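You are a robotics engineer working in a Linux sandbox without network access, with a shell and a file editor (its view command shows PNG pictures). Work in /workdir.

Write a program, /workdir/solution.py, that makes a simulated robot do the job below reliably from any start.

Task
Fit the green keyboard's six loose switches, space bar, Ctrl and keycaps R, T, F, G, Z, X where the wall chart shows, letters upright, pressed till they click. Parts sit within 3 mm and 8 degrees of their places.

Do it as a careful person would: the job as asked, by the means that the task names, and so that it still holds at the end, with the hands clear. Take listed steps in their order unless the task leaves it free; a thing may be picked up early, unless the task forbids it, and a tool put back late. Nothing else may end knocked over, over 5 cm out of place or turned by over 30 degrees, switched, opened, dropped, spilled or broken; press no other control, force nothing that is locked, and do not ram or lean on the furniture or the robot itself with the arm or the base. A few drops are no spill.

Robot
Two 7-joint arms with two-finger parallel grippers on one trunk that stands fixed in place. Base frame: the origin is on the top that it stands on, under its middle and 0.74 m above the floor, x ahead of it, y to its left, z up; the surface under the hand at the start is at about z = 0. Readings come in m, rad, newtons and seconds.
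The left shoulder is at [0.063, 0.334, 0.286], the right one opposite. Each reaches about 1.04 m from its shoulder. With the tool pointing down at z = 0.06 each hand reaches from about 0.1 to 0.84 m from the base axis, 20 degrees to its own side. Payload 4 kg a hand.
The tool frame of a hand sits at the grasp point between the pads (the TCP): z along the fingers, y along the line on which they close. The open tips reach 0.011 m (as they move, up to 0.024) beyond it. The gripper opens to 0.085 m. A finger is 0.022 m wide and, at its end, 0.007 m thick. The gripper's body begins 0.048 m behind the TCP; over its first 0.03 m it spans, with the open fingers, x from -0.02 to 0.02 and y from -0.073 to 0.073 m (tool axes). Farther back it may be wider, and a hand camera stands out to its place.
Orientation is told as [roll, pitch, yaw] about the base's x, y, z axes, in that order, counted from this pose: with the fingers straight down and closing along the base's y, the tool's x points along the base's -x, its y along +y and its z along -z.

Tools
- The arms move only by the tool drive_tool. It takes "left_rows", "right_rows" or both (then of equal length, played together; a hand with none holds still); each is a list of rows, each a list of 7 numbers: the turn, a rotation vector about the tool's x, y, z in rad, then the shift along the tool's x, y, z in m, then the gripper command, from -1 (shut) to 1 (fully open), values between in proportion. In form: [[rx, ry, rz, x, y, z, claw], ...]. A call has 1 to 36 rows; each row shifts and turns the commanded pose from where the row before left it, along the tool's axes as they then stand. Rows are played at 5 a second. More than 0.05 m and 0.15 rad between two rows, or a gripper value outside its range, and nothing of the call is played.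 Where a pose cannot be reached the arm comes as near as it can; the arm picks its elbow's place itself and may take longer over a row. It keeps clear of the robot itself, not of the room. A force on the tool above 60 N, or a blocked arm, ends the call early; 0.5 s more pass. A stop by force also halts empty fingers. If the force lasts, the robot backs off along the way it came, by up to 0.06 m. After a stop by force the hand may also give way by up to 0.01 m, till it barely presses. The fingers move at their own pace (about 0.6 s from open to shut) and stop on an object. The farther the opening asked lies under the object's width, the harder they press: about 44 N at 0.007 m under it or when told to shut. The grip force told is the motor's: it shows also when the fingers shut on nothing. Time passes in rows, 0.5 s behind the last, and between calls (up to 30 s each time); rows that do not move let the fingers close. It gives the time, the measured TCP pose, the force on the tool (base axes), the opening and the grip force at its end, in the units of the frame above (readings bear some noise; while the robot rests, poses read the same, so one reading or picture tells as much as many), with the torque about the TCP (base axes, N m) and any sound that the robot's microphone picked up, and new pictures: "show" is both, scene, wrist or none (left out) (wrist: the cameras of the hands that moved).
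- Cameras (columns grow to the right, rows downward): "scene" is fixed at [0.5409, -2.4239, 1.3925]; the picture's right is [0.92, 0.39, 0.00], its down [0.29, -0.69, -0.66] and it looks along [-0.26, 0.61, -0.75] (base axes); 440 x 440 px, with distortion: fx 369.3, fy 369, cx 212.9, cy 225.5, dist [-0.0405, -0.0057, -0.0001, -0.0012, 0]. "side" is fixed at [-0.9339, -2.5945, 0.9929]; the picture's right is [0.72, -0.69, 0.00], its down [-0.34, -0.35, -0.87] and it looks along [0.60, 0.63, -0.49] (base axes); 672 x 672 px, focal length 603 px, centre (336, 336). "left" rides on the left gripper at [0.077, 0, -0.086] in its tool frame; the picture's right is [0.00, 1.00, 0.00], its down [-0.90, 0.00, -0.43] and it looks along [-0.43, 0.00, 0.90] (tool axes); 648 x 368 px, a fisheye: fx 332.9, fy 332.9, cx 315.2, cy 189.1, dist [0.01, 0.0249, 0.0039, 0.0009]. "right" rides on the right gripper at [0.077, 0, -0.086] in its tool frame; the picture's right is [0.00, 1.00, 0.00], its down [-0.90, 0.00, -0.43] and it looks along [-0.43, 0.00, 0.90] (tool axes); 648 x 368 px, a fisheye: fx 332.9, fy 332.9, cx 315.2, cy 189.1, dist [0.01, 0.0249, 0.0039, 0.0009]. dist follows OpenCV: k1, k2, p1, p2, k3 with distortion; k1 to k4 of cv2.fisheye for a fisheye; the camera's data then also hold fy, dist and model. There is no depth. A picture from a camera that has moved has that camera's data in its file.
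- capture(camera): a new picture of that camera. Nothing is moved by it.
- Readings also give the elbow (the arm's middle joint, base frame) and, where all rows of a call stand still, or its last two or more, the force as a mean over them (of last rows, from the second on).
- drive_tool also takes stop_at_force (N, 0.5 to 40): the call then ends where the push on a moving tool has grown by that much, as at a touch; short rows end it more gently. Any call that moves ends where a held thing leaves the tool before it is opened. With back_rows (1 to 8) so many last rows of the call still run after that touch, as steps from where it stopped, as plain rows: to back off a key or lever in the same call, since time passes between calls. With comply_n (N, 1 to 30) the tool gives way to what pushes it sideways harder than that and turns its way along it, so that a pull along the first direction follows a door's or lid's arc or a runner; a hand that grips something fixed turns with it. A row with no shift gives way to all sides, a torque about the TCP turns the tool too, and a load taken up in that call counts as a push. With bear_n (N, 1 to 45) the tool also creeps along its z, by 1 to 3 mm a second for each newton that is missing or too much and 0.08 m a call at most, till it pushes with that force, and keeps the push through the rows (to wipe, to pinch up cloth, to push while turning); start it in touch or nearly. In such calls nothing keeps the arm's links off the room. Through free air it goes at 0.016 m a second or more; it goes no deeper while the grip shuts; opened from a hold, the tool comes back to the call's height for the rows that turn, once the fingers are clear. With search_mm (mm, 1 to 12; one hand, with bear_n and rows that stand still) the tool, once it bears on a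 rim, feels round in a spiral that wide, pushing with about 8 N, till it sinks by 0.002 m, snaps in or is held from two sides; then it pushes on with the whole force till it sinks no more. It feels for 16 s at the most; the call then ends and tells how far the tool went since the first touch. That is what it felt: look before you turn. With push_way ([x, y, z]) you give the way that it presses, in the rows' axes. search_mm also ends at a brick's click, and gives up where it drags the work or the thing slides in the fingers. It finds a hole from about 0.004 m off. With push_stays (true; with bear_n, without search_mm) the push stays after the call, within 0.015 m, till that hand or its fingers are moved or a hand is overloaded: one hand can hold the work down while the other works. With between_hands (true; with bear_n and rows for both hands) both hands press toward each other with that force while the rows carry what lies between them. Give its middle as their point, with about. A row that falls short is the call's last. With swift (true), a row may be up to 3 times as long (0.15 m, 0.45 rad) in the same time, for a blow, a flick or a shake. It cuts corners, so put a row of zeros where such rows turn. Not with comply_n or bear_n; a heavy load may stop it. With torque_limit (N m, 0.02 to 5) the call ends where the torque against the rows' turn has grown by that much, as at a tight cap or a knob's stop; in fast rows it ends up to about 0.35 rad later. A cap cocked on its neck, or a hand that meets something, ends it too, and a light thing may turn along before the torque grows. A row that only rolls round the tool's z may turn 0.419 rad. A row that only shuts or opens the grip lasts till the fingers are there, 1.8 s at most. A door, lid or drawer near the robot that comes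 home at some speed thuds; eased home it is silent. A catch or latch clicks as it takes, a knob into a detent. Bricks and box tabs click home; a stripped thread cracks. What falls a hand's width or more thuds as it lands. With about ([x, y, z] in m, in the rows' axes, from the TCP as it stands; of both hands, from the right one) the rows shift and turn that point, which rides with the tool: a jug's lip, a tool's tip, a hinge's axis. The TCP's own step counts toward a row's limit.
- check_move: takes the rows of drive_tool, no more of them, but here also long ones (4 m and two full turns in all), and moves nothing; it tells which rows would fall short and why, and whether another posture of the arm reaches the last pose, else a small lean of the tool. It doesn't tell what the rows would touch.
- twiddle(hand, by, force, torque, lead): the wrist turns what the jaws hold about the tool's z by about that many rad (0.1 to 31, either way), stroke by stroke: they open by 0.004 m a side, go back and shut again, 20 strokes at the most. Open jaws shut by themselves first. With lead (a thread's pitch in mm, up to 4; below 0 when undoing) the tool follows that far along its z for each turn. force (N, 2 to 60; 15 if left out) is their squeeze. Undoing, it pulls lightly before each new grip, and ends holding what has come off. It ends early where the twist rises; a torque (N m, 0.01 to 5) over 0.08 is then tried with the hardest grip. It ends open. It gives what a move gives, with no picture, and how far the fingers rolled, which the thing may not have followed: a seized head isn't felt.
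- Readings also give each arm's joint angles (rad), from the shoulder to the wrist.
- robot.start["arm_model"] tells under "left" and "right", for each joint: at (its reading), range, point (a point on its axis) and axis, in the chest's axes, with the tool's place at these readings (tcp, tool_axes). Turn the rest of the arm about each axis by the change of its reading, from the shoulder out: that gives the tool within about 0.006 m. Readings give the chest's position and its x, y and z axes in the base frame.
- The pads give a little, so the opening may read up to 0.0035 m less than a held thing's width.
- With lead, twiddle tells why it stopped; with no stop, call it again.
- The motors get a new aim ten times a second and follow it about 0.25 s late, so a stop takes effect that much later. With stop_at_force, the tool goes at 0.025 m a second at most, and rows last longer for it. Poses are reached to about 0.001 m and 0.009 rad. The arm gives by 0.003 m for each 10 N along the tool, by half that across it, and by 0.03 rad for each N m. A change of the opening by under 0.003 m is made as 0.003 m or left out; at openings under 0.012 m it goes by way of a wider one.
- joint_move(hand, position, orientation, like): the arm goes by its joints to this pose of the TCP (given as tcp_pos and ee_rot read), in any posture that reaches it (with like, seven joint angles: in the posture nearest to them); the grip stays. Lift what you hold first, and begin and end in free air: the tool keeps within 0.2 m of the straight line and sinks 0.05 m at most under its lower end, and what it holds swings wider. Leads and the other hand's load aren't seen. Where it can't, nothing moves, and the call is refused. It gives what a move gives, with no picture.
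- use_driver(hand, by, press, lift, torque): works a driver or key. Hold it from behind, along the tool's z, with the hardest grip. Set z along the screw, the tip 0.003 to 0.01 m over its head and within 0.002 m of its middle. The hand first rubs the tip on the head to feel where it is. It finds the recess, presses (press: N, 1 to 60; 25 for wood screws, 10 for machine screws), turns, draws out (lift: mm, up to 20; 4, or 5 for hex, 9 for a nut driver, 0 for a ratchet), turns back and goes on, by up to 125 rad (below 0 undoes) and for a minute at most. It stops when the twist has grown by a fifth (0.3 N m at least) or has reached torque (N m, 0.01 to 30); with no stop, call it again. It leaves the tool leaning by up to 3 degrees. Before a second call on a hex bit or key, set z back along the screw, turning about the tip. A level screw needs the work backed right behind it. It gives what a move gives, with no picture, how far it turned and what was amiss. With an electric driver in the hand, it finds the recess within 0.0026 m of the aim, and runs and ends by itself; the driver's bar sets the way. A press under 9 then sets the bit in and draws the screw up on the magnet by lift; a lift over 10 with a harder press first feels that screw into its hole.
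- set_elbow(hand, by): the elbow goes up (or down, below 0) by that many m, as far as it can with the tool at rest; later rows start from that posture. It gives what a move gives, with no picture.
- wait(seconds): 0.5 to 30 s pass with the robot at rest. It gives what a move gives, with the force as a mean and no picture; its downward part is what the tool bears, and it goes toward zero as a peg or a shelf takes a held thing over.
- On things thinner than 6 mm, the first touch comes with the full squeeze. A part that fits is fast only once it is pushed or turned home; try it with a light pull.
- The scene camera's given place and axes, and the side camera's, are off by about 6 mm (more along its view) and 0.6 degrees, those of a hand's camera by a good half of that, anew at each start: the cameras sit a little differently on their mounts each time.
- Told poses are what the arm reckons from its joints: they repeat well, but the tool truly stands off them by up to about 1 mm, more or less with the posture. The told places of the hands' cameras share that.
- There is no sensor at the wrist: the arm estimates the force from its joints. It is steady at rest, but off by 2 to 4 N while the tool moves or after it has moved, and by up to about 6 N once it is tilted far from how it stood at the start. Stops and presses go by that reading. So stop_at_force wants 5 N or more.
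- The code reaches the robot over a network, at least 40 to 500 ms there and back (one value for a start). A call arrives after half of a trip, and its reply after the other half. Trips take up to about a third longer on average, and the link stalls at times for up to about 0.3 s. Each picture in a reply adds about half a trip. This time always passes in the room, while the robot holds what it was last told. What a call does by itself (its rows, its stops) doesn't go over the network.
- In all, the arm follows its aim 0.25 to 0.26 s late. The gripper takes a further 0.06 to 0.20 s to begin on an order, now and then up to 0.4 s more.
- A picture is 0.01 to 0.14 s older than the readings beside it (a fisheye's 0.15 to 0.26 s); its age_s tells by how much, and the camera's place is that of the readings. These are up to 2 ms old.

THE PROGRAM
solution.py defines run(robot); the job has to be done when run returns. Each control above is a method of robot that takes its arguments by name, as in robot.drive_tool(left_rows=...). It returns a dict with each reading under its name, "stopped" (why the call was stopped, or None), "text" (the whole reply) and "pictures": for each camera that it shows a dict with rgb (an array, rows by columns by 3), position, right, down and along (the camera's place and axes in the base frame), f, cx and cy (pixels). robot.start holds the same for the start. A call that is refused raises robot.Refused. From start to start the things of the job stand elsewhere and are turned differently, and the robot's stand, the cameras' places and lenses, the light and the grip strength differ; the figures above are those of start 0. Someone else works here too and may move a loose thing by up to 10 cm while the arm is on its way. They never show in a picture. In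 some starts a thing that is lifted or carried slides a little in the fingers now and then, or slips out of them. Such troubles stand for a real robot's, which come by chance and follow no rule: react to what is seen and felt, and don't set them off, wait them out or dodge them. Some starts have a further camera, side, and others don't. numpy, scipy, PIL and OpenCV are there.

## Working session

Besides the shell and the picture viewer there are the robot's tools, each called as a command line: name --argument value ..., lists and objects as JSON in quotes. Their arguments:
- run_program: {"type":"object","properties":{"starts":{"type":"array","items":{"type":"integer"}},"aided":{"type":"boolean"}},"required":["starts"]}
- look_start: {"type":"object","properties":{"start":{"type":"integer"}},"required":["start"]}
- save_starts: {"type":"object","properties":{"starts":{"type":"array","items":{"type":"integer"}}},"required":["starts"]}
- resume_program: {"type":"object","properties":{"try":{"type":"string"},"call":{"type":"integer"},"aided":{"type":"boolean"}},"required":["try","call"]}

Start 0 reads:
time: 0.0
left_tcp_pos: [0.5039, 0.3731, 0.2811]
left_ee_rot: [0.0, 0.0, -0.002]
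left_contact_force: [0.0, 0.0, 0.0]
left_ft_torque: [0.0, 0.0, 0.0]
left_opening: 0.0851
left_grip_force: 0.1
left_joint angles: [0.63, 0.527, 1.169, 1.539, -0.489, 1.4, -2.566]
left_elbow: [0.2411, 0.21, 0.647]
right_tcp_pos: [0.454, -0.0723, 0.2629]
right_ee_rot: [0.0, 0.002, 0.0]
right_contact_force: [0.0, 0.0, 0.0]
right_ft_torque: [0.0, 0.0, 0.0]
right_opening: 0.0851
right_grip_force: 0.1
right_joint angles: [0.321, 0.456, -0.396, 1.454, 0.178, 1.271, 2.409]
right_elbow: [0.235, -0.278, 0.665]
chest position: [-0.0002, 0.0001, 0.2859]
chest axes: [[1.0, -0.0002, 0.0], [0.0002, 1.0, 0.0], [0.0, 0.0, 1.0]]
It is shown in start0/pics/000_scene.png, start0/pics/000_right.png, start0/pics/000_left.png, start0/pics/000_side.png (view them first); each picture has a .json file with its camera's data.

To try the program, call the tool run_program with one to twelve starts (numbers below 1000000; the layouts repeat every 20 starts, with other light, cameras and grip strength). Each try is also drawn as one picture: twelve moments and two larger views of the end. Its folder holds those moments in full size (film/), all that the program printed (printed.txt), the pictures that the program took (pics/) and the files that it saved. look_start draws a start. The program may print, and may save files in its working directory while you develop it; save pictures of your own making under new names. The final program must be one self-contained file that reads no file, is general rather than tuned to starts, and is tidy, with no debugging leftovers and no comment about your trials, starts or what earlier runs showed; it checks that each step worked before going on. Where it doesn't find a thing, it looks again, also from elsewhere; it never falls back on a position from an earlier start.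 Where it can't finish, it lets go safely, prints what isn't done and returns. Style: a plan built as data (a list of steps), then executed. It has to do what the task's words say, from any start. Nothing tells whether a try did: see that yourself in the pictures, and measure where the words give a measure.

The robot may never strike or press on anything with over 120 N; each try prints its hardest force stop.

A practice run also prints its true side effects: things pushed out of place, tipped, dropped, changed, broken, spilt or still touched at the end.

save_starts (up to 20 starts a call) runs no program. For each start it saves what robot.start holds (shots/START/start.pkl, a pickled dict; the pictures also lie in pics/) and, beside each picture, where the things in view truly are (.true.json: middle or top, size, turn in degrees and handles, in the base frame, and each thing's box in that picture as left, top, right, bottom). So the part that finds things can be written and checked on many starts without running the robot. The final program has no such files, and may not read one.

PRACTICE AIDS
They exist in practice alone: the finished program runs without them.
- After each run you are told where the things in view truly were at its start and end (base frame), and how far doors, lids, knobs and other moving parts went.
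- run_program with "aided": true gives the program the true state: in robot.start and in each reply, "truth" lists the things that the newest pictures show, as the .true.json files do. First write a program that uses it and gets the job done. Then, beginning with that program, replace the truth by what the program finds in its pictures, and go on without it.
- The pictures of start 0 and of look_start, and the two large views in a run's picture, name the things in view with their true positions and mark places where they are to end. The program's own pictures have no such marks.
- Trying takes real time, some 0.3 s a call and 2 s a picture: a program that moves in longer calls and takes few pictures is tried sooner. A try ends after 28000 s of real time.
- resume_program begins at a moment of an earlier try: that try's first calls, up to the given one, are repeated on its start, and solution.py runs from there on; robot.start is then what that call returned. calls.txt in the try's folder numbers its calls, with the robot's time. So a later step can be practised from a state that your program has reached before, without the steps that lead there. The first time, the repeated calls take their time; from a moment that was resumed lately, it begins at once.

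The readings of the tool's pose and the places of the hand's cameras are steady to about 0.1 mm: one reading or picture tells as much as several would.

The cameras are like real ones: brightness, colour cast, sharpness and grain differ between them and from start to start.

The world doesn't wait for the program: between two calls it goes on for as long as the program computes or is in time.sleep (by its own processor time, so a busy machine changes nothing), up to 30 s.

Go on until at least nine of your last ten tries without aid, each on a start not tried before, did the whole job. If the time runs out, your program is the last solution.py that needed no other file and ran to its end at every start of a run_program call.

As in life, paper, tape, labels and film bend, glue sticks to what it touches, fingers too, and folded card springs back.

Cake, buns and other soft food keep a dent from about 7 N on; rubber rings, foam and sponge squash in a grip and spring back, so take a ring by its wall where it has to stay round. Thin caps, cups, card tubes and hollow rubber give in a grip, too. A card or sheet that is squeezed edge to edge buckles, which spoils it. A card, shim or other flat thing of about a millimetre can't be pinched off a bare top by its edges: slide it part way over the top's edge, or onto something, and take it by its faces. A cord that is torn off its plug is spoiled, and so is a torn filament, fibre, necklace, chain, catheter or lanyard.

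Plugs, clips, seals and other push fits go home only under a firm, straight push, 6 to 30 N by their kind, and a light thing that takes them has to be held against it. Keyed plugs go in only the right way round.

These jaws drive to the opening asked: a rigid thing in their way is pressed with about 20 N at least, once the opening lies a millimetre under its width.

```bash
cd /workdir; ls -laR . | head -100; nproc; free -g; python3 -c "import cv2, scipy, numpy; print(cv2.__version__, scipy.__version__, numpy.__version__)"; python3 --version
```

```text
.:
total 16
drwxr-xr-x  4 agent agent 4096 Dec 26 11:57 .
drwxr-xr-x 22 root  root  4096 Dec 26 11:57 ..
drwxr-xr-x  2 agent agent 4096 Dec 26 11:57 pics
drwxr-xr-x  3 agent agent 4096 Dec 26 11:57 start0

./pics:
total 8
drwxr-xr-x 2 agent agent 4096 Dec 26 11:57 .
drwxr-xr-x 4 agent agent 4096 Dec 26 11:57 ..

./start0:
total 12
drwxr-xr-x 3 agent agent 4096 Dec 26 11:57 .
drwxr-xr-x 4 agent agent 4096 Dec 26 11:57 ..
drwxr-xr-x 2 agent agent 4096 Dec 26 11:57 pics

./start0/pics:
total 1728
drwxr-xr-x 2 agent agent   4096 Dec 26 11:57 .
drwxr-xr-x 3 agent agent   4096 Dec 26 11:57 ..
-rw-r--r-- 1 agent agent    268 Jan  1  1970 000_left.json
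-rw-r--r-- 1 agent agent 342908 Jan  1  1970 000_left.png
-rw-r--r-- 1 agent agent    268 Jan  1  1970 000_right.json
-rw-r--r-- 1 agent agent 334573 Jan  1  1970 000_right.png
-rw-r--r-- 1 agent agent    279 Jan  1  1970 000_scene.json
-rw-r--r-- 1 agent agent 338402 Jan  1  1970 000_scene.png
-rw-r--r-- 1 agent agent    199 Jan  1  1970 000_side.json
-rw-r--r-- 1 agent agent 724086 Jan  1  1970 000_side.png
2
               total        used        free      shared  buff/cache   available
Mem:               3           0           3           0           0           3
Swap:              0           0           0
4.12.0 1.16.1 2.3.5
Python 3.13.15
```

View /workdir/start0/pics/000_scene.png

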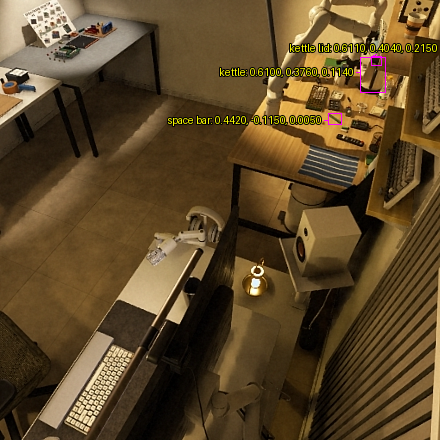

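View /workdir/start0/pics/000_right.png

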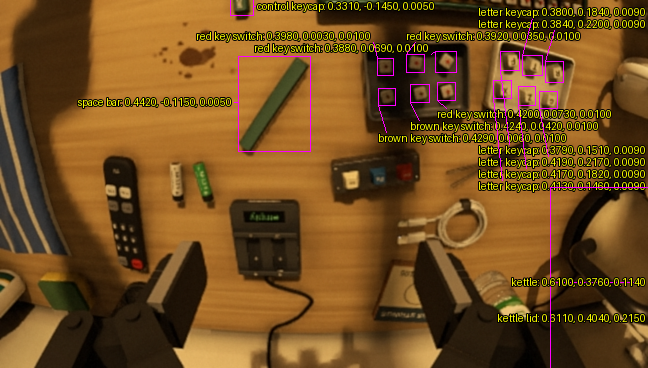

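View /workdir/start0/pics/000_left.png

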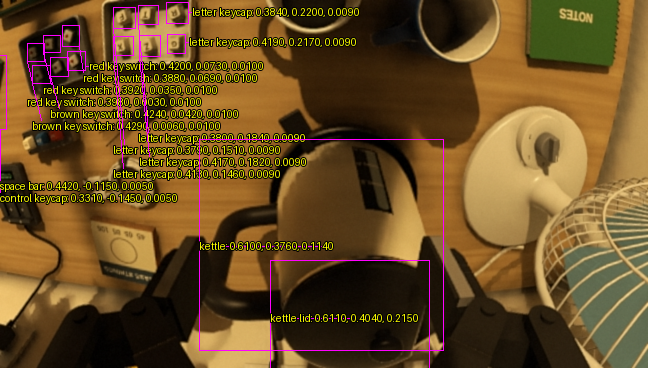

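View /workdir/start0/pics/000_side.png

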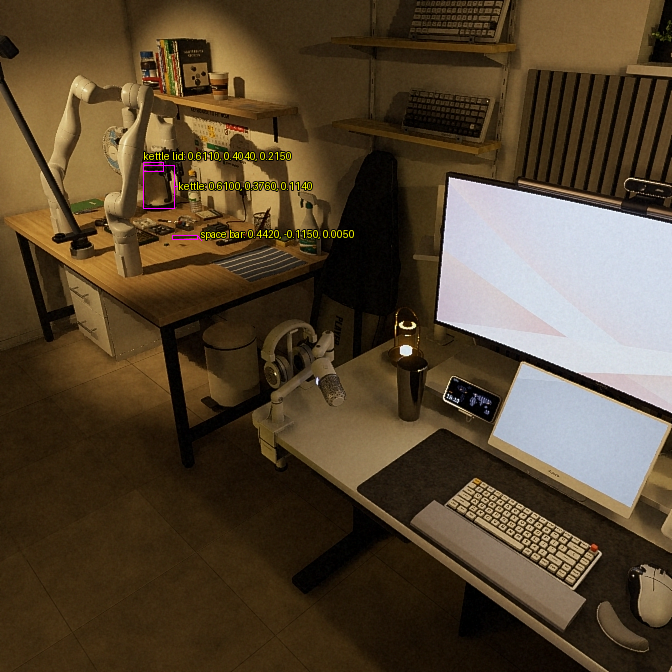

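save_starts --starts '[0,1,2,3,4,5,6,7,8,9,10,11,12,13,14,15,16,17,18,19]'

```text
shots/0: start.pkl, pics/000_scene.true.json, pics/000_right.true.json, pics/000_left.true.json, pics/000_side.true.json
shots/1: start.pkl, pics/000_scene.true.json, pics/000_right.true.json, pics/000_left.true.json, pics/000_side.true.json
shots/2: start.pkl, pics/000_scene.true.json, pics/000_right.true.json, pics/000_left.true.json, pics/000_side.true.json
shots/3: start.pkl, pics/000_scene.true.json, pics/000_right.true.json, pics/000_left.true.json, pics/000_side.true.json
shots/4: start.pkl, pics/000_scene.true.json, pics/000_right.true.json, pics/000_left.true.json, pics/000_side.true.json
shots/5: start.pkl, pics/000_scene.true.json, pics/000_right.true.json, pics/000_left.true.json, pics/000_side.true.json
shots/6: start.pkl, pics/000_scene.true.json, pics/000_right.true.json, pics/000_left.true.json, pics/000_side.true.json
shots/7: start.pkl, pics/000_scene.true.json, pics/000_right.true.json, pics/000_left.true.json, pics/000_side.true.json
shots/8: start.pkl, pics/000_scene.true.json, pics/000_right.true.json, pics/000_left.true.json, pics/000_side.true.json
shots/9: start.pkl, pics/000_scene.true.json, pics/000_right.true.json, pics/000_left.true.json, pics/000_side.true.json
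shots/10: start.pkl, pics/000_scene.true.json, pics/000_right.true.json, pics/000_left.true.json, pics/000_side.true.json
shots/11: start.pkl, pics/000_scene.true.json, pics/000_right.true.json, pics/000_left.true.json, pics/000_side.true.json
shots/12: start.pkl, pics/000_scene.true.json, pics/000_right.true.json, pics/000_left.true.json, pics/000_side.true.json
shots/13: start.pkl, pics/000_scene.true.json, pics/000_right.true.json, pics/000_left.true.json, pics/000_side.true.json
shots/14: start.pkl, pics/000_scene.true.json, pics/000_right.true.json, pics/000_left.true.json, pics/000_side.true.json
shots/15: start.pkl, pics/000_scene.true.json, pics/000_right.true.json, pics/000_left.true.json, pics/000_side.true.json
shots/16: start.pkl, pics/000_scene.true.json, pics/000_right.true.json, pics/000_left.true.json, pics/000_side.true.json
shots/17: start.pkl, pics/000_scene.true.json, pics/000_right.true.json, pics/000_left.true.json, pics/000_side.true.json
shots/18: start.pkl, pics/000_scene.true.json, pics/000_right.true.json, pics/000_left.true.json, pics/000_side.true.json
shots/19: start.pkl, pics/000_scene.true.json, pics/000_right.true.json, pics/000_left.true.json, pics/000_side.true.json
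```

```bash
cd /workdir; for f in start0/pics/*.json; do echo $f; cat $f; echo; done; ls -R shots | head -40
```

```text
start0/pics/000_left.json
{"position": [0.4262, 0.3722, 0.3673], "right": [-0.0004, 1.0, 0.0003], "down": [0.9029, 0.0001, 0.4298], "along": [0.4298, 0.0005, -0.9029], "f": 332.9, "cx": 315.2, "cy": 189.1, "fy": 332.9, "dist": [0.01, 0.0249, 0.0039, 0.0009], "model": "fisheye", "age_s": 0.231}
start0/pics/000_right.json
{"position": [0.3768, -0.0715, 0.3487], "right": [-0.001, 1.0, -0.0006], "down": [0.9036, 0.0012, 0.4284], "along": [0.4284, -0.0001, -0.9036], "f": 332.9, "cx": 315.2, "cy": 189.1, "fy": 332.9, "dist": [0.01, 0.0249, 0.0039, 0.0009], "model": "fisheye", "age_s": 0.2}
start0/pics/000_scene.json
{"position": [0.5409, -2.4239, 1.3925], "right": [0.9202, 0.3915, 0.0], "down": [0.2925, -0.6875, -0.6647], "along": [-0.2602, 0.6117, -0.7471], "f": 369.3, "cx": 212.9, "cy": 225.5, "fy": 369.0, "dist": [-0.0405, -0.0057, -0.0001, -0.0012, 0], "model": "radial", "age_s": 0.084}
start0/pics/000_side.json
{"position": [-0.9339, -2.5945, 0.9929], "right": [0.7229, -0.691, 0.0], "down": [-0.3369, -0.3525, -0.8731], "along": [0.6033, 0.6311, -0.4876], "f": 603.0, "cx": 336.0, "cy": 336.0, "age_s": 0.087}
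shots:
0
1
10
11
12
13
14
15
16
17
18
19
2
3
4
5
6
7
8
9

shots/0:
pics
start.pkl

shots/0/pics:
000_left.json
000_left.png
000_left.true.json
000_right.json
000_right.png
000_right.true.json
000_scene.json
000_scene.png
000_scene.true.json
000_side.json
000_side.png
000_side.true.json
```

```bash
cd /workdir; cat shots/0/pics/000_right.true.json; echo; cat shots/0/pics/000_scene.true.json; echo; python3 -c "
import pickle
d=pickle.load(open('shots/0/start.pkl','rb'))
for k,v in d.items():
    if k=='pictures':
        for c,p in v.items(): print(c,{a:(b if a!='rgb' else b.shape) for a,b in p.items()})
    else: print(k,repr(v))
"
```

```text
{"time_s": 0.0, "things": [{"name": "red key switch", "centre": [0.388, 0.069, 0.01], "size": [0.016, 0.016, 0.011], "yaw": -118.0, "tilt": 0, "foot_top_z": [0.004, 0.015], "box": [435, 51, 456, 72]}, {"name": "red key switch", "centre": [0.392, 0.035, 0.01], "size": [0.016, 0.016, 0.011], "yaw": -96.0, "tilt": 0, "foot_top_z": [0.004, 0.015], "box": [406, 54, 424, 72]}, {"name": "red key switch", "centre": [0.398, 0.003, 0.01], "size": [0.016, 0.016, 0.011], "yaw": -85.0, "tilt": 0, "foot_top_z": [0.004, 0.015], "box": [377, 58, 393, 75]}, {"name": "red key switch", "centre": [0.42, 0.073, 0.01], "size": [0.016, 0.016, 0.011], "yaw": -69.0, "tilt": 0, "foot_top_z": [0.004, 0.015], "box": [437, 82, 455, 100]}, {"name": "brown key switch", "centre": [0.424, 0.042, 0.01], "size": [0.016, 0.016, 0.011], "yaw": -72.0, "tilt": 0, "foot_top_z": [0.004, 0.015], "box": [410, 84, 429, 102]}, {"name": "brown key switch", "centre": [0.429, 0.006, 0.01], "size": [0.016, 0.016, 0.011], "yaw": -74.0, "tilt": 0, "foot_top_z": [0.004, 0.015], "box": [378, 88, 395, 105]}, {"name": "letter keycap", "centre": [0.384, 0.22, 0.009], "size": [0.016, 0.016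, 0.01], "yaw": -73.0, "tilt": 0, "foot_top_z": [0.004, 0.014], "box": [545, 61, 563, 82]}, {"name": "letter keycap", "centre": [0.38, 0.184, 0.009], "size": [0.016, 0.016, 0.01], "yaw": -99.0, "tilt": 0, "foot_top_z": [0.004, 0.014], "box": [522, 55, 542, 75]}, {"name": "letter keycap", "centre": [0.379, 0.151, 0.009], "size": [0.016, 0.016, 0.01], "yaw": -78.0, "tilt": 0, "foot_top_z": [0.004, 0.014], "box": [500, 51, 519, 70]}, {"name": "letter keycap", "centre": [0.419, 0.217, 0.009], "size": [0.016, 0.016, 0.01], "yaw": -93.0, "tilt": 0, "foot_top_z": [0.004, 0.014], "box": [539, 91, 557, 108]}, {"name": "letter keycap", "centre": [0.417, 0.182, 0.009], "size": [0.016, 0.016, 0.01], "yaw": -77.0, "tilt": 0, "foot_top_z": [0.004, 0.014], "box": [518, 86, 535, 105]}, {"name": "letter keycap", "centre": [0.413, 0.146, 0.009], "size": [0.016, 0.016, 0.01], "yaw": -84.0, "tilt": 0, "foot_top_z": [0.004, 0.014], "box": [493, 80, 511, 98]}, {"name": "space bar", "centre": [0.442, -0.115, 0.005], "size": [0.116, 0.022, 0.01], "yaw": -39.0, "tilt": 0, "foot_top_z": [0.0, 0.01], "box": [238, 56, 310, 151]}, {"name": "control keycap", "centre": [0.331, -0.145, 0.005], "size": [0.022, 0.017, 0.01], "yaw": 2.0, "tilt": 0, "foot_top_z": [0.0, 0.01], "box": [230, -8, 253, 15]}, {"name": "kettle lid", "centre": [0.611, 0.404, 0.215], "handles": [[0.61, 0.421, 0.238]], "moves": "turns", "axis": [1.0, 0.0, 0.0], "pivot": [0.61, 0.346, 0.215], "now": -0.0, "shut_open": [0.0, 82.0], "box": [663, 282, 711, 352]}, {"name": "kettle", "centre": [0.61, 0.376, 0.114], "size": [0.219, 0.156, 0.196], "yaw": -90.0, "tilt": 0, "foot_top_z": [0.016, 0.212], "handles": [[0.61, 0.283, 0.129]], "box": [550, 187, 717, 382]}]}
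{"time_s": 0.0, "things": [{"name": "red key switch", "centre": [0.388, 0.069, 0.01], "size": [0.016, 0.016, 0.011], "yaw": -118.0, "tilt": 0, "foot_top_z": [0.004, 0.015]}, {"name": "red key switch", "centre": [0.392, 0.035, 0.01], "size": [0.016, 0.016, 0.011], "yaw": -96.0, "tilt": 0, "foot_top_z": [0.004, 0.015]}, {"name": "red key switch", "centre": [0.398, 0.003, 0.01], "size": [0.016, 0.016, 0.011], "yaw": -85.0, "tilt": 0, "foot_top_z": [0.004, 0.015]}, {"name": "red key switch", "centre": [0.42, 0.073, 0.01], "size": [0.016, 0.016, 0.011], "yaw": -69.0, "tilt": 0, "foot_top_z": [0.004, 0.015]}, {"name": "brown key switch", "centre": [0.424, 0.042, 0.01], "size": [0.016, 0.016, 0.011], "yaw": -72.0, "tilt": 0, "foot_top_z": [0.004, 0.015]}, {"name": "brown key switch", "centre": [0.429, 0.006, 0.01], "size": [0.016, 0.016, 0.011], "yaw": -74.0, "tilt": 0, "foot_top_z": [0.004, 0.015]}, {"name": "letter keycap", "centre": [0.384, 0.22, 0.009], "size": [0.016, 0.016, 0.01], "yaw": -73.0, "tilt": 0, "foot_top_z": [0.004, 0.014]}, {"name": "letter keycap", "centre": [0.38, 0.184, 0.009], "size": [0.016, 0.016, 0.01], "yaw": -99.0, "tilt": 0, "foot_top_z": [0.004, 0.014]}, {"name": "letter keycap", "centre": [0.379, 0.151, 0.009], "size": [0.016, 0.016, 0.01], "yaw": -78.0, "tilt": 0, "foot_top_z": [0.004, 0.014]}, {"name": "letter keycap", "centre": [0.419, 0.217, 0.009], "size": [0.016, 0.016, 0.01], "yaw": -93.0, "tilt": 0, "foot_top_z": [0.004, 0.014]}, {"name": "letter keycap", "centre": [0.417, 0.182, 0.009], "size": [0.016, 0.016, 0.01], "yaw": -77.0, "tilt": 0, "foot_top_z": [0.004, 0.014]}, {"name": "letter keycap", "centre": [0.413, 0.146, 0.009], "size": [0.016, 0.016, 0.01], "yaw": -84.0, "tilt": 0, "foot_top_z": [0.004, 0.014]}, {"name": "space bar", "centre":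 [0.442, -0.115, 0.005], "size": [0.116, 0.022, 0.01], "yaw": -39.0, "tilt": 0, "foot_top_z": [0.0, 0.01], "box": [328, 113, 341, 124]}, {"name": "control keycap", "centre": [0.331, -0.145, 0.005], "size": [0.022, 0.017, 0.01], "yaw": 2.0, "tilt": 0, "foot_top_z": [0.0, 0.01]}, {"name": "kettle lid", "centre": [0.611, 0.404, 0.215], "handles": [[0.61, 0.421, 0.238]], "moves": "turns", "axis": [1.0, 0.0, 0.0], "pivot": [0.61, 0.346, 0.215], "now": -0.0, "shut_open": [0.0, 82.0], "box": [371, 56, 381, 65]}, {"name": "kettle", "centre": [0.61, 0.376, 0.114], "size": [0.219, 0.156, 0.196], "yaw": -90.0, "tilt": 0, "foot_top_z": [0.016, 0.212], "handles": [[0.61, 0.283, 0.129]], "box": [360, 57, 385, 92]}]}
stopped None
text 'time: 0.0\nleft_tcp_pos: [0.5039, 0.3731, 0.2811]\nleft_ee_rot: [0.0, 0.0, -0.002]\nleft_contact_force: [0.0, 0.0, 0.0]\nleft_ft_torque: [0.0, 0.0, 0.0]\nleft_opening: 0.0851\nleft_grip_force: 0.1\nleft_joint angles: [0.63, 0.527, 1.169, 1.539, -0.489, 1.4, -2.566]\nleft_elbow: [0.2411, 0.21, 0.647]\nright_tcp_pos: [0.454, -0.0723, 0.2629]\nright_ee_rot: [0.0, 0.002, 0.0]\nright_contact_force: [0.0, 0.0, 0.0]\nright_ft_torque: [0.0, 0.0, 0.0]\nright_opening: 0.0851\nright_grip_force: 0.1\nright_joint angles: [0.321, 0.456, -0.396, 1.454, 0.178, 1.271, 2.409]\nright_elbow: [0.235, -0.278, 0.665]\nchest position: [-0.0002, 0.0001, 0.2859]\nchest axes: [[1.0, -0.0002, 0.0], [0.0002, 1.0, 0.0], [0.0, 0.0, 1.0]]'
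time 0.0
left_tcp_pos [0.5039, 0.3731, 0.2811]
left_ee_rot [0.0, 0.0, -0.002]
left_contact_force [0.0, 0.0, 0.0]
left_ft_torque [0.0, 0.0, 0.0]
left_opening 0.0851
left_grip_force 0.1
left_joint angles [0.63, 0.527, 1.169, 1.539, -0.489, 1.4, -2.566]
left_elbow [0.2411, 0.21, 0.647]
right_tcp_pos [0.454, -0.0723, 0.2629]
right_ee_rot [0.0, 0.002, 0.0]
right_contact_force [0.0, 0.0, 0.0]
right_ft_torque [0.0, 0.0, 0.0]
right_opening 0.0851
right_grip_force 0.1
right_joint angles [0.321, 0.456, -0.396, 1.454, 0.178, 1.271, 2.409]
right_elbow [0.235, -0.278, 0.665]
chest position [-0.0002, 0.0001, 0.2859]
chest axes [[1.0, -0.0002, 0.0], [0.0002, 1.0, 0.0], [0.0, 0.0, 1.0]]
scene {'position': array([ 0.5409, -2.4239,  1.3925]), 'right': array([0.9202, 0.3915, 0.    ]), 'down': array([ 0.2925, -0.6875, -0.6647]), 'along': array([-0.2602,  0.6117, -0.7471]), 'f': 369.3, 'cx': 212.9, 'cy': 225.5, 'fy': 369.0, 'dist': array([-0.0405, -0.0057, -0.0001, -0.0012,  0.    ]), 'model': 'radial', 'age_s': 0.084, 'rgb': (440, 440, 3)}
right {'position': array([ 0.3768, -0.0715,  0.3487]), 'right': array([-1.e-03,  1.e+00, -6.e-04]), 'down': array([0.9036, 0.0012, 0.4284]), 'along': array([ 4.284e-01, -1.000e-04, -9.036e-01]), 'f': 332.9, 'cx': 315.2, 'cy': 189.1, 'fy': 332.9, 'dist': array([0.01  , 0.0249, 0.0039, 0.0009]), 'model': 'fisheye', 'age_s': 0.2, 'rgb': (368, 648, 3)}
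left {'position': array([0.4262, 0.3722, 0.3673]), 'right': array([-4.e-04,  1.e+00,  3.e-04]), 'down': array([9.029e-01, 1.000e-04, 4.298e-01]), 'along': array([ 4.298e-01,  5.000e-04, -9.029e-01]), 'f': 332.9, 'cx': 315.2, 'cy': 189.1, 'fy': 332.9, 'dist': array([0.01  , 0.0249, 0.0039, 0.0009]), 'model': 'fisheye', 'age_s': 0.231, 'rgb': (368, 648, 3)}
side {'position': array([-0.9339, -2.5945,  0.9929]), 'right': array([ 0.7229, -0.691 ,  0.    ]), 'down': array([-0.3369, -0.3525, -0.8731]), 'along': array([ 0.6033,  0.6311, -0.4876]), 'f': 603.0, 'cx': 336.0, 'cy': 336.0, 'age_s': 0.087, 'rgb': (672, 672, 3)}
arm_model {'left': {'at': [0.62954, 0.52691, 1.16937, 1.53886, -0.48904, 1.40028, -2.56616], 'range': [[-3.05433, 3.05433], [-2.19911, 2.19911], [-3.05433, 3.05433], [0.03491, 2.53073], [-3.05433, 3.05433], [-2.04204, 2.04204], [-3.05433, 3.05433]], 'point': [[0.06, 0.33, -0.1283], [0.0632, 0.3343, 0.0], [0.1524, 0.2772, 0.1819], [0.2406, 0.2099, 0.3608], [0.4157, 0.3166, 0.3226], [0.5034, 0.3731, 0.3048], [0.5037, 0.3731, 0.1373]], 'axis': [[0.0, 0.0, -1.0], [0.5887, 0.8083, 0.0], [0.4065, -0.2961, 0.8643], [-0.4132, 0.7842, 0.4629], [0.8274, 0.5356, -0.1688], [-0.5434, 0.8395, -0.0001], [0.0008, 0.0003, -1.0]], 'slides': [False, False, False, False, False, False, False], 'tcp': [0.5038, 0.3731, -0.0047], 'tool_axes': [[-1.0, 0.001, -0.0008], [0.001, 1.0, 0.0004], [0.0008, 0.0003, -1.0]]}, 'right': {'at': [0.32044, 0.45518, -0.39584, 1.45299, 0.1782, 1.2699, 2.40821], 'range': [[-3.05433, 3.05433], [-2.19911, 2.19911], [-3.05433, 3.05433], [0.03491, 2.53073], [-3.05433, 3.05433], [-2.04204, 2.04204], [-3.05433, 3.05433]], 'point': [[0.06, -0.33, -0.1283], [0.0617, -0.3351, 0.0], [0.1515, -0.312, 0.189], [0.2353, -0.278, 0.379], [0.3792, -0.1399, 0.3182], [0.4543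, -0.0721, 0.2867], [0.454, -0.0721, 0.1192]], 'axis': [[0.0, 0.0, 1.0], [-0.3151, 0.9491, 0.0], [-0.4172, -0.1385, -0.8982], [-0.6194, 0.7666, 0.1695], [-0.7095, -0.6389, 0.2973], [-0.6691, 0.7431, 0.0003], [0.0009, 0.0004, 1.0]], 'slides': [False, False, False, False, False, False, False], 'tcp': [0.4539, -0.0721, -0.0228], 'tool_axes': [[-1.0, 0.0003, 0.0009], [0.0003, 1.0, -0.0004], [-0.0009, -0.0004, -1.0]]}}
```

```bash
cd /workdir; mkdir -p v; python3 -c "
from PIL import Image
for part in range(2):
    W=Image.new('RGB',(648*3,368*4))
    for i in range(10):
        im=Image.open(f'shots/{i+10*part}/pics/000_right.png'); W.paste(im,((i%3)*648,(i//3)*368))
    W.save(f'v/right{part}.png')
    W=Image.new('RGB',(648*3,368*4))
    for i in range(10):
        im=Image.open(f'shots/{i+10*part}/pics/000_left.png'); W.paste(im,((i%3)*648,(i//3)*368))
    W.save(f'v/left{part}.png')
"
```

```text
(no output)
```

View /workdir/v/right0.png

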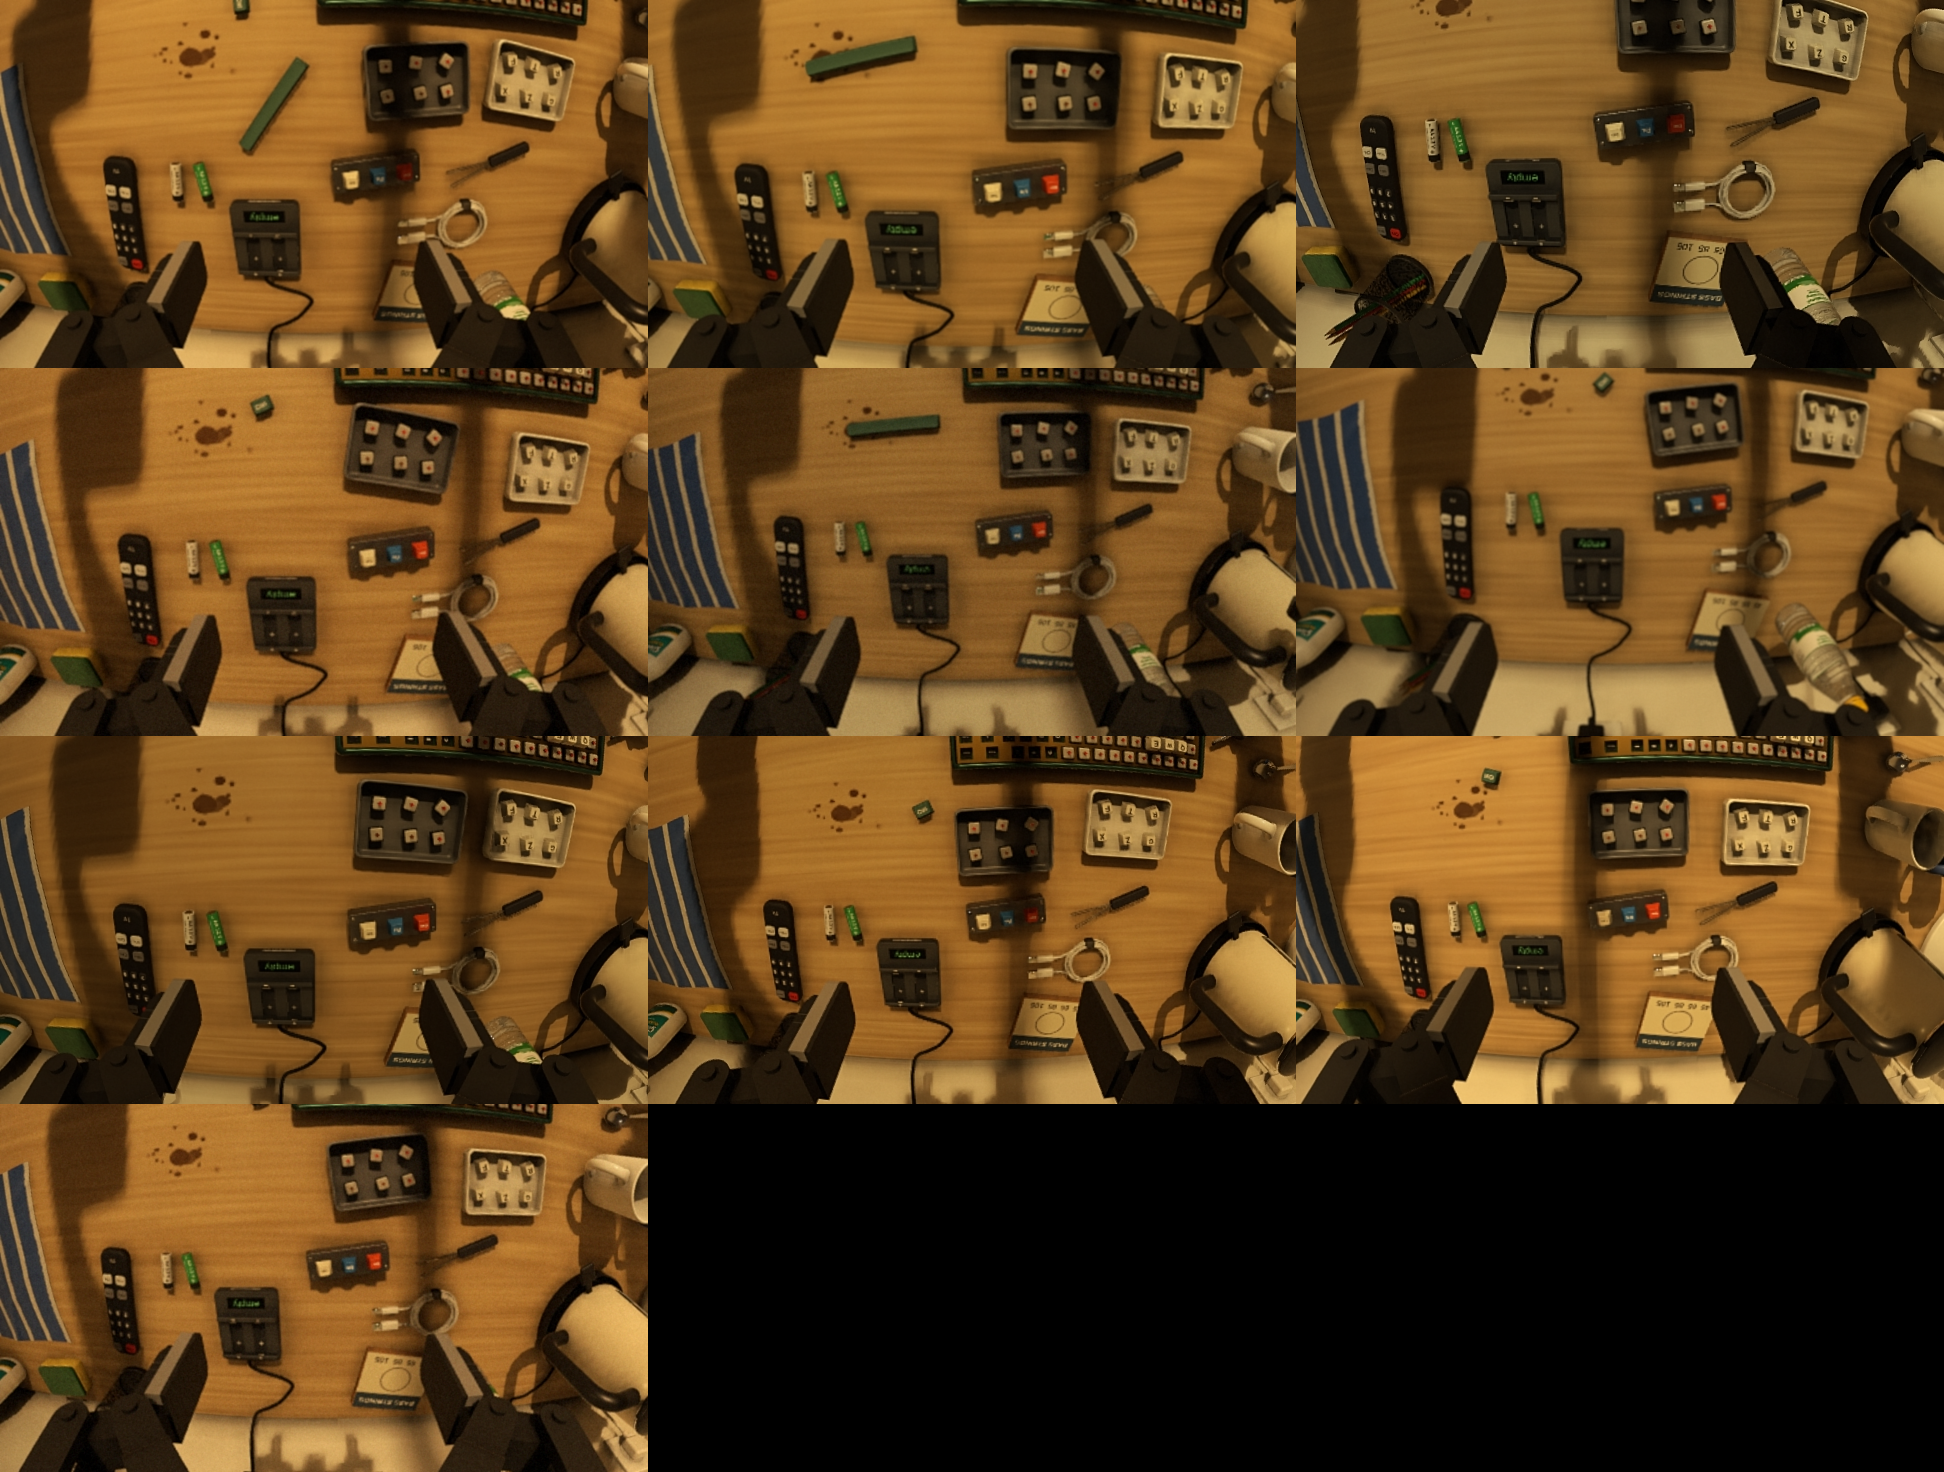

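```bash
cd /workdir; python3 -c "
import pickle,json,glob
for i in range(20):
    d=pickle.load(open(f'shots/{i}/start.pkl','rb'))
    print('==',i,'L',d['left_tcp_pos'],d['left_ee_rot'],'R',d['right_tcp_pos'],d['right_ee_rot'],d['chest position'],list(d['pictures']))
    seen={}
    for f in glob.glob(f'shots/{i}/pics/*.true.json'):
        for t in json.load(open(f))['things']:
            seen[(t['name'],tuple(t['centre']))]=t
    import collections
    g=collections.defaultdict(list)
    for (n,c),t in sorted(seen.items()):
        g[n].append((c[0],c[1],t.get('yaw')))
    for n in g: print('  ',n,g[n])
"
```

```text
== 0 L [0.5039, 0.3731, 0.2811] [0.0, 0.0, -0.002] R [0.454, -0.0723, 0.2629] [0.0, 0.002, 0.0] [-0.0002, 0.0001, 0.2859] ['scene', 'right', 'left', 'side']
   brown key switch [(0.424, 0.042, -72.0), (0.429, 0.006, -74.0)]
   control keycap [(0.331, -0.145, 2.0)]
   kettle [(0.61, 0.376, -90.0)]
   kettle lid [(0.611, 0.404, None)]
   letter keycap [(0.379, 0.151, -78.0), (0.38, 0.184, -99.0), (0.384, 0.22, -73.0), (0.413, 0.146, -84.0), (0.417, 0.182, -77.0), (0.419, 0.217, -93.0)]
   red key switch [(0.388, 0.069, -118.0), (0.392, 0.035, -96.0), (0.398, 0.003, -85.0), (0.42, 0.073, -69.0)]
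   space bar [(0.442, -0.115, -39.0)]
== 1 L [0.4535, 0.2988, 0.3238] [-0.002, 0.0, 0.0] R [0.4469, -0.1107, 0.2443] [0.002, -0.002, -0.003] [0.0, 0.0, 0.2859] ['scene', 'right', 'left', 'side']
   brown key switch [(0.428, -0.011, -76.0), (0.43, -0.047, -79.0)]
   control keycap [(0.274, -0.163, -98.0)]
   kettle lid [(0.611, 0.354, None)]
   keycap [(0.52, -0.08, -81.0)]
   letter keycap [(0.382, 0.187, -65.0), (0.383, 0.151, -91.0), (0.385, 0.118, -70.0), (0.416, 0.189, -85.0), (0.42, 0.118, -76.0), (0.42, 0.154, -70.0)]
   red key switch [(0.394, 0.019, -123.0), (0.395, -0.016, -101.0), (0.399, -0.048, -90.0), (0.426, 0.02, -73.0)]
   space bar [(0.383, -0.214, 96.0)]
== 2 L [0.4498, 0.3043, 0.3028] [0.0, 0.0, -0.002] R [0.4586, -0.0325, 0.2498] [0.0, 0.0, 0.0] [-0.0002, -0.0001, 0.2857] ['scene', 'right', 'left', 'side']
   brown key switch [(0.366, 0.029, -75.0), (0.369, -0.007, -77.0)]
   control keycap [(0.188, -0.232, -57.0)]
   kettle lid [(0.561, 0.404, None)]
   keycap [(0.47, -0.03, -81.0)]
   letter keycap [(0.337, 0.155, -77.0), (0.338, 0.187, -98.0), (0.341, 0.223, -72.0), (0.371, 0.15, -83.0), (0.375, 0.186, -77.0), (0.376, 0.221, -92.0)]
   red key switch [(0.332, 0.058, -121.0), (0.334, 0.023, -100.0), (0.337, -0.009, -89.0), (0.364, 0.059, -72.0)]
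   space bar [(0.264, -0.179, 64.0)]
== 3 L [0.4735, 0.267, 0.2467] [0.0, 0.0, 0.0] R [0.441, -0.1319, 0.266] [0.0, -0.002, 0.0] [0.0001, -0.0002, 0.2858] ['scene', 'right', 'left', 'side']
   brown key switch [(0.411, -0.084, -89.0), (0.416, -0.048, -86.0)]
   control keycap [(0.356, -0.191, 108.0)]
   kettle lid [(0.611, 0.355, None)]
   kettle switch [(0.513, 0.303, None)]
   letter keycap [(0.392, 0.112, -73.0), (0.392, 0.144, -95.0), (0.392, 0.18, -69.0), (0.427, 0.109, -80.0), (0.427, 0.18, -89.0), (0.429, 0.145, -73.0)]
   red key switch [(0.38, -0.079, -100.0), (0.383, -0.047, -111.0), (0.387, -0.013, -133.0), (0.419, -0.017, -83.0)]
   space bar [(0.216, -0.218, 51.0)]
== 4 L [0.4931, 0.228, 0.2525] [0.0, 0.0, 0.0] R [0.4453, -0.1155, 0.3262] [0.0, 0.0, 0.0] [-0.0001, -0.0, 0.2857] ['scene', 'right', 'left', 'side']
   brown key switch [(0.417, -0.015, -74.0), (0.42, -0.051, -76.0)]
   control keycap [(0.279, -0.306, 53.0)]
   kettle lid [(0.611, 0.355, None)]
   kettle switch [(0.513, 0.303, None)]
   letter keycap [(0.382, 0.131, -93.0), (0.382, 0.167, -67.0), (0.383, 0.099, -72.0), (0.417, 0.168, -87.0), (0.418, 0.097, -78.0), (0.419, 0.133, -71.0)]
   red key switch [(0.382, 0.013, -120.0), (0.384, -0.021, -99.0), (0.388, -0.053, -88.0), (0.414, 0.015, -71.0)]
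   space bar [(0.381, -0.203, 90.0)]
== 5 L [0.4671, 0.278, 0.2771] [0.0, -0.002, 0.0] R [0.4322, -0.1574, 0.3307] [0.0, 0.0, -0.002] [0.0004, 0.0002, 0.2858] ['scene', 'right', 'left', 'side']
   brown key switch [(0.373, -0.051, -68.0), (0.38, -0.087, -71.0)]
   control keycap [(0.319, -0.165, 132.0)]
   kettle [(0.56, 0.327, -90.0)]
   kettle lid [(0.561, 0.355, None)]
   letter keycap [(0.327, 0.139, -94.0), (0.327, 0.175, -68.0), (0.328, 0.106, -73.0), (0.362, 0.104, -79.0), (0.362, 0.175, -88.0), (0.364, 0.14, -73.0)]
   red key switch [(0.335, -0.026, -115.0), (0.341, -0.061, -93.0), (0.349, -0.092, -82.0), (0.367, -0.021, -65.0)]
   space bar [(0.245, -0.249, -45.0)]
== 6 L [0.4226, 0.1814, 0.3372] [-0.002, 0.0, 0.0] R [0.4383, -0.1395, 0.2613] [0.0, -0.002, 0.0] [-0.0001, 0.0001, 0.2855] ['scene', 'right', 'left', 'side']
   brown key switch [(0.417, -0.075, -83.0), (0.418, -0.039, -81.0)]
   control keycap [(0.259, -0.176, 153.0)]
   keycap [(0.515, -0.05, -81.0), (0.52, -0.08, -81.0)]
   letter keycap [(0.38, 0.077, -75.0), (0.38, 0.109, -96.0), (0.382, 0.145, -71.0), (0.414, 0.073, -81.0), (0.417, 0.109, -75.0), (0.417, 0.144, -91.0)]
   red key switch [(0.385, -0.041, -105.0), (0.386, -0.074, -94.0), (0.386, -0.007, -127.0), (0.419, -0.008, -78.0)]
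   space bar [(0.239, -0.323, -97.0)]
== 7 L [0.4483, 0.3076, 0.2719] [-0.002, -0.002, 0.0] R [0.373, -0.0529, 0.3144] [0.002, -0.002, -0.002] [0.0001, 0.0, 0.2859] ['scene', 'right', 'left', 'side']
   brown key switch [(0.385, -0.004, -75.0), (0.388, -0.04, -77.0)]
   control keycap [(0.335, -0.101, 112.0)]
   kettle [(0.56, 0.377, -90.0)]
   kettle lid [(0.561, 0.405, None)]
   letter keycap [(0.325, 0.118, -74.0), (0.325, 0.15, -95.0), (0.326, 0.186, -69.0), (0.36, 0.115, -80.0), (0.361, 0.186, -89.0), (0.362, 0.151, -74.0)]
   red key switch [(0.35, 0.025, -121.0), (0.352, -0.009, -99.0), (0.356, -0.042, -88.0), (0.382, 0.027, -72.0)]
   space bar [(0.21, -0.184, 88.0)]
== 8 L [0.4671, 0.3978, 0.3379] [0.0, 0.0, 0.0] R [0.3756, 0.0225, 0.3063] [0.0, 0.0, 0.0] [0.0, -0.0001, 0.2857] ['scene', 'right', 'left', 'side']
   brown key switch [(0.37, 0.062, -76.0), (0.373, 0.025, -78.0)]
   control keycap [(0.296, -0.113, -111.0)]
   kettle lid [(0.561, 0.454, None)]
   letter keycap [(0.34, 0.255, -67.0), (0.341, 0.219, -92.0), (0.343, 0.186, -71.0), (0.375, 0.256, -87.0), (0.377, 0.185, -77.0), (0.378, 0.221, -71.0)]
   lid [(0.66, 0.25, -90.0)]
   red key switch [(0.336, 0.091, -122.0), (0.338, 0.057, -100.0), (0.341, 0.024, -89.0), (0.368, 0.092, -73.0)]
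   space bar [(0.192, -0.129, 28.0)]
== 9 L [0.4637, 0.2834, 0.2876] [0.0, 0.0, 0.002] R [0.4503, -0.0904, 0.301] [0.0, 0.0, 0.002] [-0.0001, 0.0, 0.2859] ['scene', 'right', 'left', 'side']
   brown key switch [(0.419, -0.014, -69.0), (0.426, -0.05, -71.0)]
   control keycap [(0.319, -0.154, -74.0)]
   kettle lid [(0.611, 0.354, None)]
   kettle switch [(0.513, 0.302, None)]
   letter keycap [(0.385, 0.18, -65.0), (0.386, 0.144, -91.0), (0.389, 0.111, -70.0), (0.419, 0.182, -85.0), (0.423, 0.147, -69.0), (0.424, 0.111, -76.0)]
   red key switch [(0.382, 0.011, -115.0), (0.387, -0.023, -93.0), (0.395, -0.055, -82.0), (0.414, 0.016, -66.0)]
   space bar [(0.206, -0.225, -1.0)]
== 10 L [0.4335, 0.4527, 0.2674] [0.0, 0.0, 0.0] R [0.3761, 0.0111, 0.3105] [0.002, 0.0, 0.0] [-0.0, 0.0001, 0.2856] ['scene', 'right', 'left', 'side']
   brown key switch [(0.374, 0.092, -72.0), (0.379, 0.056, -74.0)]
   control keycap [(0.258, -0.06, 119.0)]
   kettle [(0.56, 0.426, -90.0)]
   kettle lid [(0.561, 0.454, None)]
   letter keycap [(0.334, 0.193, -78.0), (0.336, 0.226, -99.0), (0.339, 0.262, -73.0), (0.368, 0.188, -84.0), (0.373, 0.224, -77.0), (0.374, 0.259, -93.0)]
   red key switch [(0.338, 0.119, -118.0), (0.342, 0.085, -96.0), (0.348, 0.053, -85.0), (0.37, 0.123, -69.0)]
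   space bar [(0.344, -0.068, -112.0)]
== 11 L [0.4354, 0.3801, 0.2772] [0.0, 0.0, 0.0] R [0.4566, -0.0541, 0.2778] [0.0, 0.0, 0.0] [0.0001, -0.0002, 0.2858] ['scene', 'right', 'left', 'side']
   brown key switch [(0.389, 0.025, -85.0), (0.391, 0.061, -83.0)]
   control keycap [(0.415, -0.033, -72.0)]
   kettle [(0.56, 0.427, -90.0)]
   kettle lid [(0.561, 0.455, None)]
   letter keycap [(0.334, 0.194, -78.0), (0.336, 0.226, -99.0), (0.339, 0.262, -73.0), (0.368, 0.188, -84.0), (0.373, 0.224, -77.0), (0.374, 0.259, -93.0)]
   red key switch [(0.357, 0.028, -96.0), (0.358, 0.06, -107.0), (0.36, 0.095, -129.0), (0.393, 0.092, -80.0)]
   space bar [(0.206, -0.15, 56.0)]
== 12 L [0.4868, 0.2403, 0.3081] [0.0, 0.0, -0.002] R [0.3679, -0.0783, 0.3434] [0.0, 0.0, 0.0] [0.0001, -0.0, 0.2857] ['scene', 'right', 'left', 'side']
   brown key switch [(0.369, 0.0, -77.0), (0.371, -0.036, -79.0)]
   control keycap [(0.176, -0.128, -36.0)]
   kettle lid [(0.561, 0.404, None)]
   letter keycap [(0.337, 0.137, -94.0), (0.338, 0.105, -73.0), (0.338, 0.173, -69.0), (0.373, 0.102, -79.0), (0.373, 0.173, -89.0), (0.374, 0.138, -73.0)]
   lid [(0.66, 0.2, -90.0)]
   red key switch [(0.336, 0.031, -123.0), (0.337, -0.004, -102.0), (0.339, -0.036, -91.0), (0.368, 0.031, -74.0)]
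   space bar [(0.222, -0.207, -157.0)]
== 13 L [0.4657, 0.4099, 0.2866] [0.0, 0.0, -0.002] R [0.4499, -0.0936, 0.3129] [0.002, 0.002, 0.004] [-0.0001, -0.0001, 0.2857] ['scene', 'right', 'left', 'side']
   brown key switch [(0.419, 0.025, -76.0), (0.421, -0.012, -78.0)]
   control keycap [(0.233, -0.24, 151.0)]
   kettle [(0.61, 0.377, -90.0)]
   kettle lid [(0.611, 0.405, None)]
   letter keycap [(0.383, 0.237, -61.0), (0.387, 0.201, -87.0), (0.391, 0.169, -66.0), (0.418, 0.242, -81.0), (0.423, 0.207, -66.0), (0.426, 0.171, -72.0)]
   red key switch [(0.385, 0.054, -122.0), (0.386, 0.02, -101.0), (0.389, -0.013, -90.0), (0.417, 0.055, -73.0)]
   space bar [(0.397, -0.15, -40.0)]
== 14 L [0.4037, 0.2207, 0.3134] [-0.002, 0.0, 0.0] R [0.3672, -0.0806, 0.3358] [0.0, 0.0, 0.0] [-0.0, 0.0, 0.2857] ['scene', 'right', 'left', 'side']
   brown key switch [(0.424, -0.008, -72.0), (0.429, -0.044, -74.0)]
   control keycap [(0.365, -0.129, 86.0)]
   kettle lid [(0.611, 0.354, None)]
   letter keycap [(0.379, 0.101, -75.0), (0.379, 0.133, -96.0), (0.381, 0.169, -70.0), (0.414, 0.097, -81.0), (0.416, 0.133, -75.0), (0.416, 0.168, -90.0)]
   mug [(0.375, 0.305, -105.0)]
   red key switch [(0.388, 0.019, -118.0), (0.392, -0.015, -96.0), (0.398, -0.047, -85.0), (0.42, 0.023, -69.0)]
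   space bar [(0.349, -0.217, 128.0)]
== 15 L [0.4073, 0.214, 0.2798] [0.0, 0.0, 0.002] R [0.4431, -0.1244, 0.2605] [0.002, -0.003, 0.0] [-0.0001, -0.0, 0.2856] ['scene', 'right', 'left', 'side']
   brown key switch [(0.425, -0.084, -88.0), (0.429, -0.048, -86.0)]
   control keycap [(0.324, -0.347, 83.0)]
   keycap [(0.515, -0.05, -81.0), (0.52, -0.08, -81.0)]
   letter keycap [(0.384, 0.093, -78.0), (0.386, 0.126, -99.0), (0.389, 0.162, -73.0), (0.418, 0.088, -84.0), (0.423, 0.124, -77.0), (0.424, 0.159, -93.0)]
   red key switch [(0.394, -0.08, -99.0), (0.396, -0.048, -110.0), (0.4, -0.013, -132.0), (0.433, -0.018, -83.0)]
   space bar [(0.287, -0.212, 65.0)]
== 16 L [0.3714, 0.271, 0.319] [0.0, 0.0, -0.001] R [0.3747, -0.0336, 0.3417] [0.002, -0.002, -0.002] [-0.0, -0.0, 0.2857] ['scene', 'right', 'left', 'side']
   brown key switch [(0.374, 0.027, -73.0), (0.379, -0.009, -75.0)]
   control keycap [(0.352, -0.099, 108.0)]
   kettle lid [(0.561, 0.404, None)]
   letter keycap [(0.338, 0.171, -95.0), (0.339, 0.139, -74.0), (0.339, 0.207, -69.0), (0.373, 0.136, -80.0), (0.374, 0.207, -89.0), (0.375, 0.172, -73.0)]
   mug [(0.325, 0.355, -105.0)]
   red key switch [(0.339, 0.054, -119.0), (0.342, 0.02, -97.0), (0.347, -0.012, -86.0), (0.371, 0.057, -70.0)]
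   space bar [(0.243, -0.214, -173.0)]
== 17 L [0.3701, 0.2728, 0.3253] [0.0, 0.0, 0.0] R [0.4478, -0.1022, 0.2991] [0.0, 0.002, -0.001] [0.0, -0.0002, 0.2859] ['scene', 'right', 'left', 'side']
   brown key switch [(0.427, 0.029, -61.0), (0.439, -0.005, -63.0)]
   control keycap [(0.228, -0.138, 26.0)]
   keycap [(0.52, 0.02, -81.0)]
   letter keycap [(0.376, 0.221, -93.0), (0.376, 0.257, -67.0), (0.378, 0.189, -72.0), (0.411, 0.258, -87.0), (0.412, 0.187, -78.0), (0.413, 0.223, -72.0)]
   rechargeable battery [(0.53, -0.152, -82.0)]
   red key switch [(0.387, 0.049, -107.0), (0.397, 0.016, -85.0), (0.409, -0.015, -74.0), (0.418, 0.058, -58.0)]
   space bar [(0.337, -0.144, -49.0)]
== 18 L [0.4452, 0.3759, 0.346] [0.0, -0.001, 0.0] R [0.377, -0.0014, 0.3456] [0.0, 0.0, 0.0] [-0.0, -0.0, 0.2858] ['scene', 'right', 'left', 'side']
   brown key switch [(0.409, 0.078, -81.0), (0.409, 0.114, -79.0)]
   control keycap [(0.223, -0.022, 141.0)]
   kettle lid [(0.611, 0.504, None)]
   letter keycap [(0.379, 0.301, -63.0), (0.382, 0.265, -89.0), (0.385, 0.233, -68.0), (0.414, 0.304, -83.0), (0.418, 0.269, -68.0), (0.42, 0.233, -74.0)]
   lid [(0.71, 0.3, -90.0)]
   red key switch [(0.376, 0.11, -103.0), (0.376, 0.145, -125.0), (0.378, 0.078, -92.0), (0.408, 0.145, -75.0)]
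   space bar [(0.303, -0.205, -21.0)]
== 19 L [0.4646, 0.2822, 0.2488] [0.0, -0.002, 0.0] R [0.4484, -0.0998, 0.2722] [0.0, 0.0, 0.0] [-0.0, -0.0001, 0.2858] ['scene', 'right', 'left', 'side']
   brown key switch [(0.359, 0.031, -78.0), (0.361, -0.005, -80.0)]
   control keycap [(0.208, -0.175, -127.0)]
   kettle lid [(0.561, 0.404, None)]
   letter keycap [(0.331, 0.134, -78.0), (0.333, 0.166, -99.0), (0.337, 0.202, -73.0), (0.365, 0.128, -84.0), (0.37, 0.164, -78.0), (0.372, 0.199, -93.0)]
   lid [(0.66, 0.2, -90.0)]
   red key switch [(0.326, 0.062, -124.0), (0.327, 0.027, -102.0), (0.329, -0.005, -91.0), (0.359, 0.062, -74.0)]
   space bar [(0.319, -0.215, -83.0)]
```

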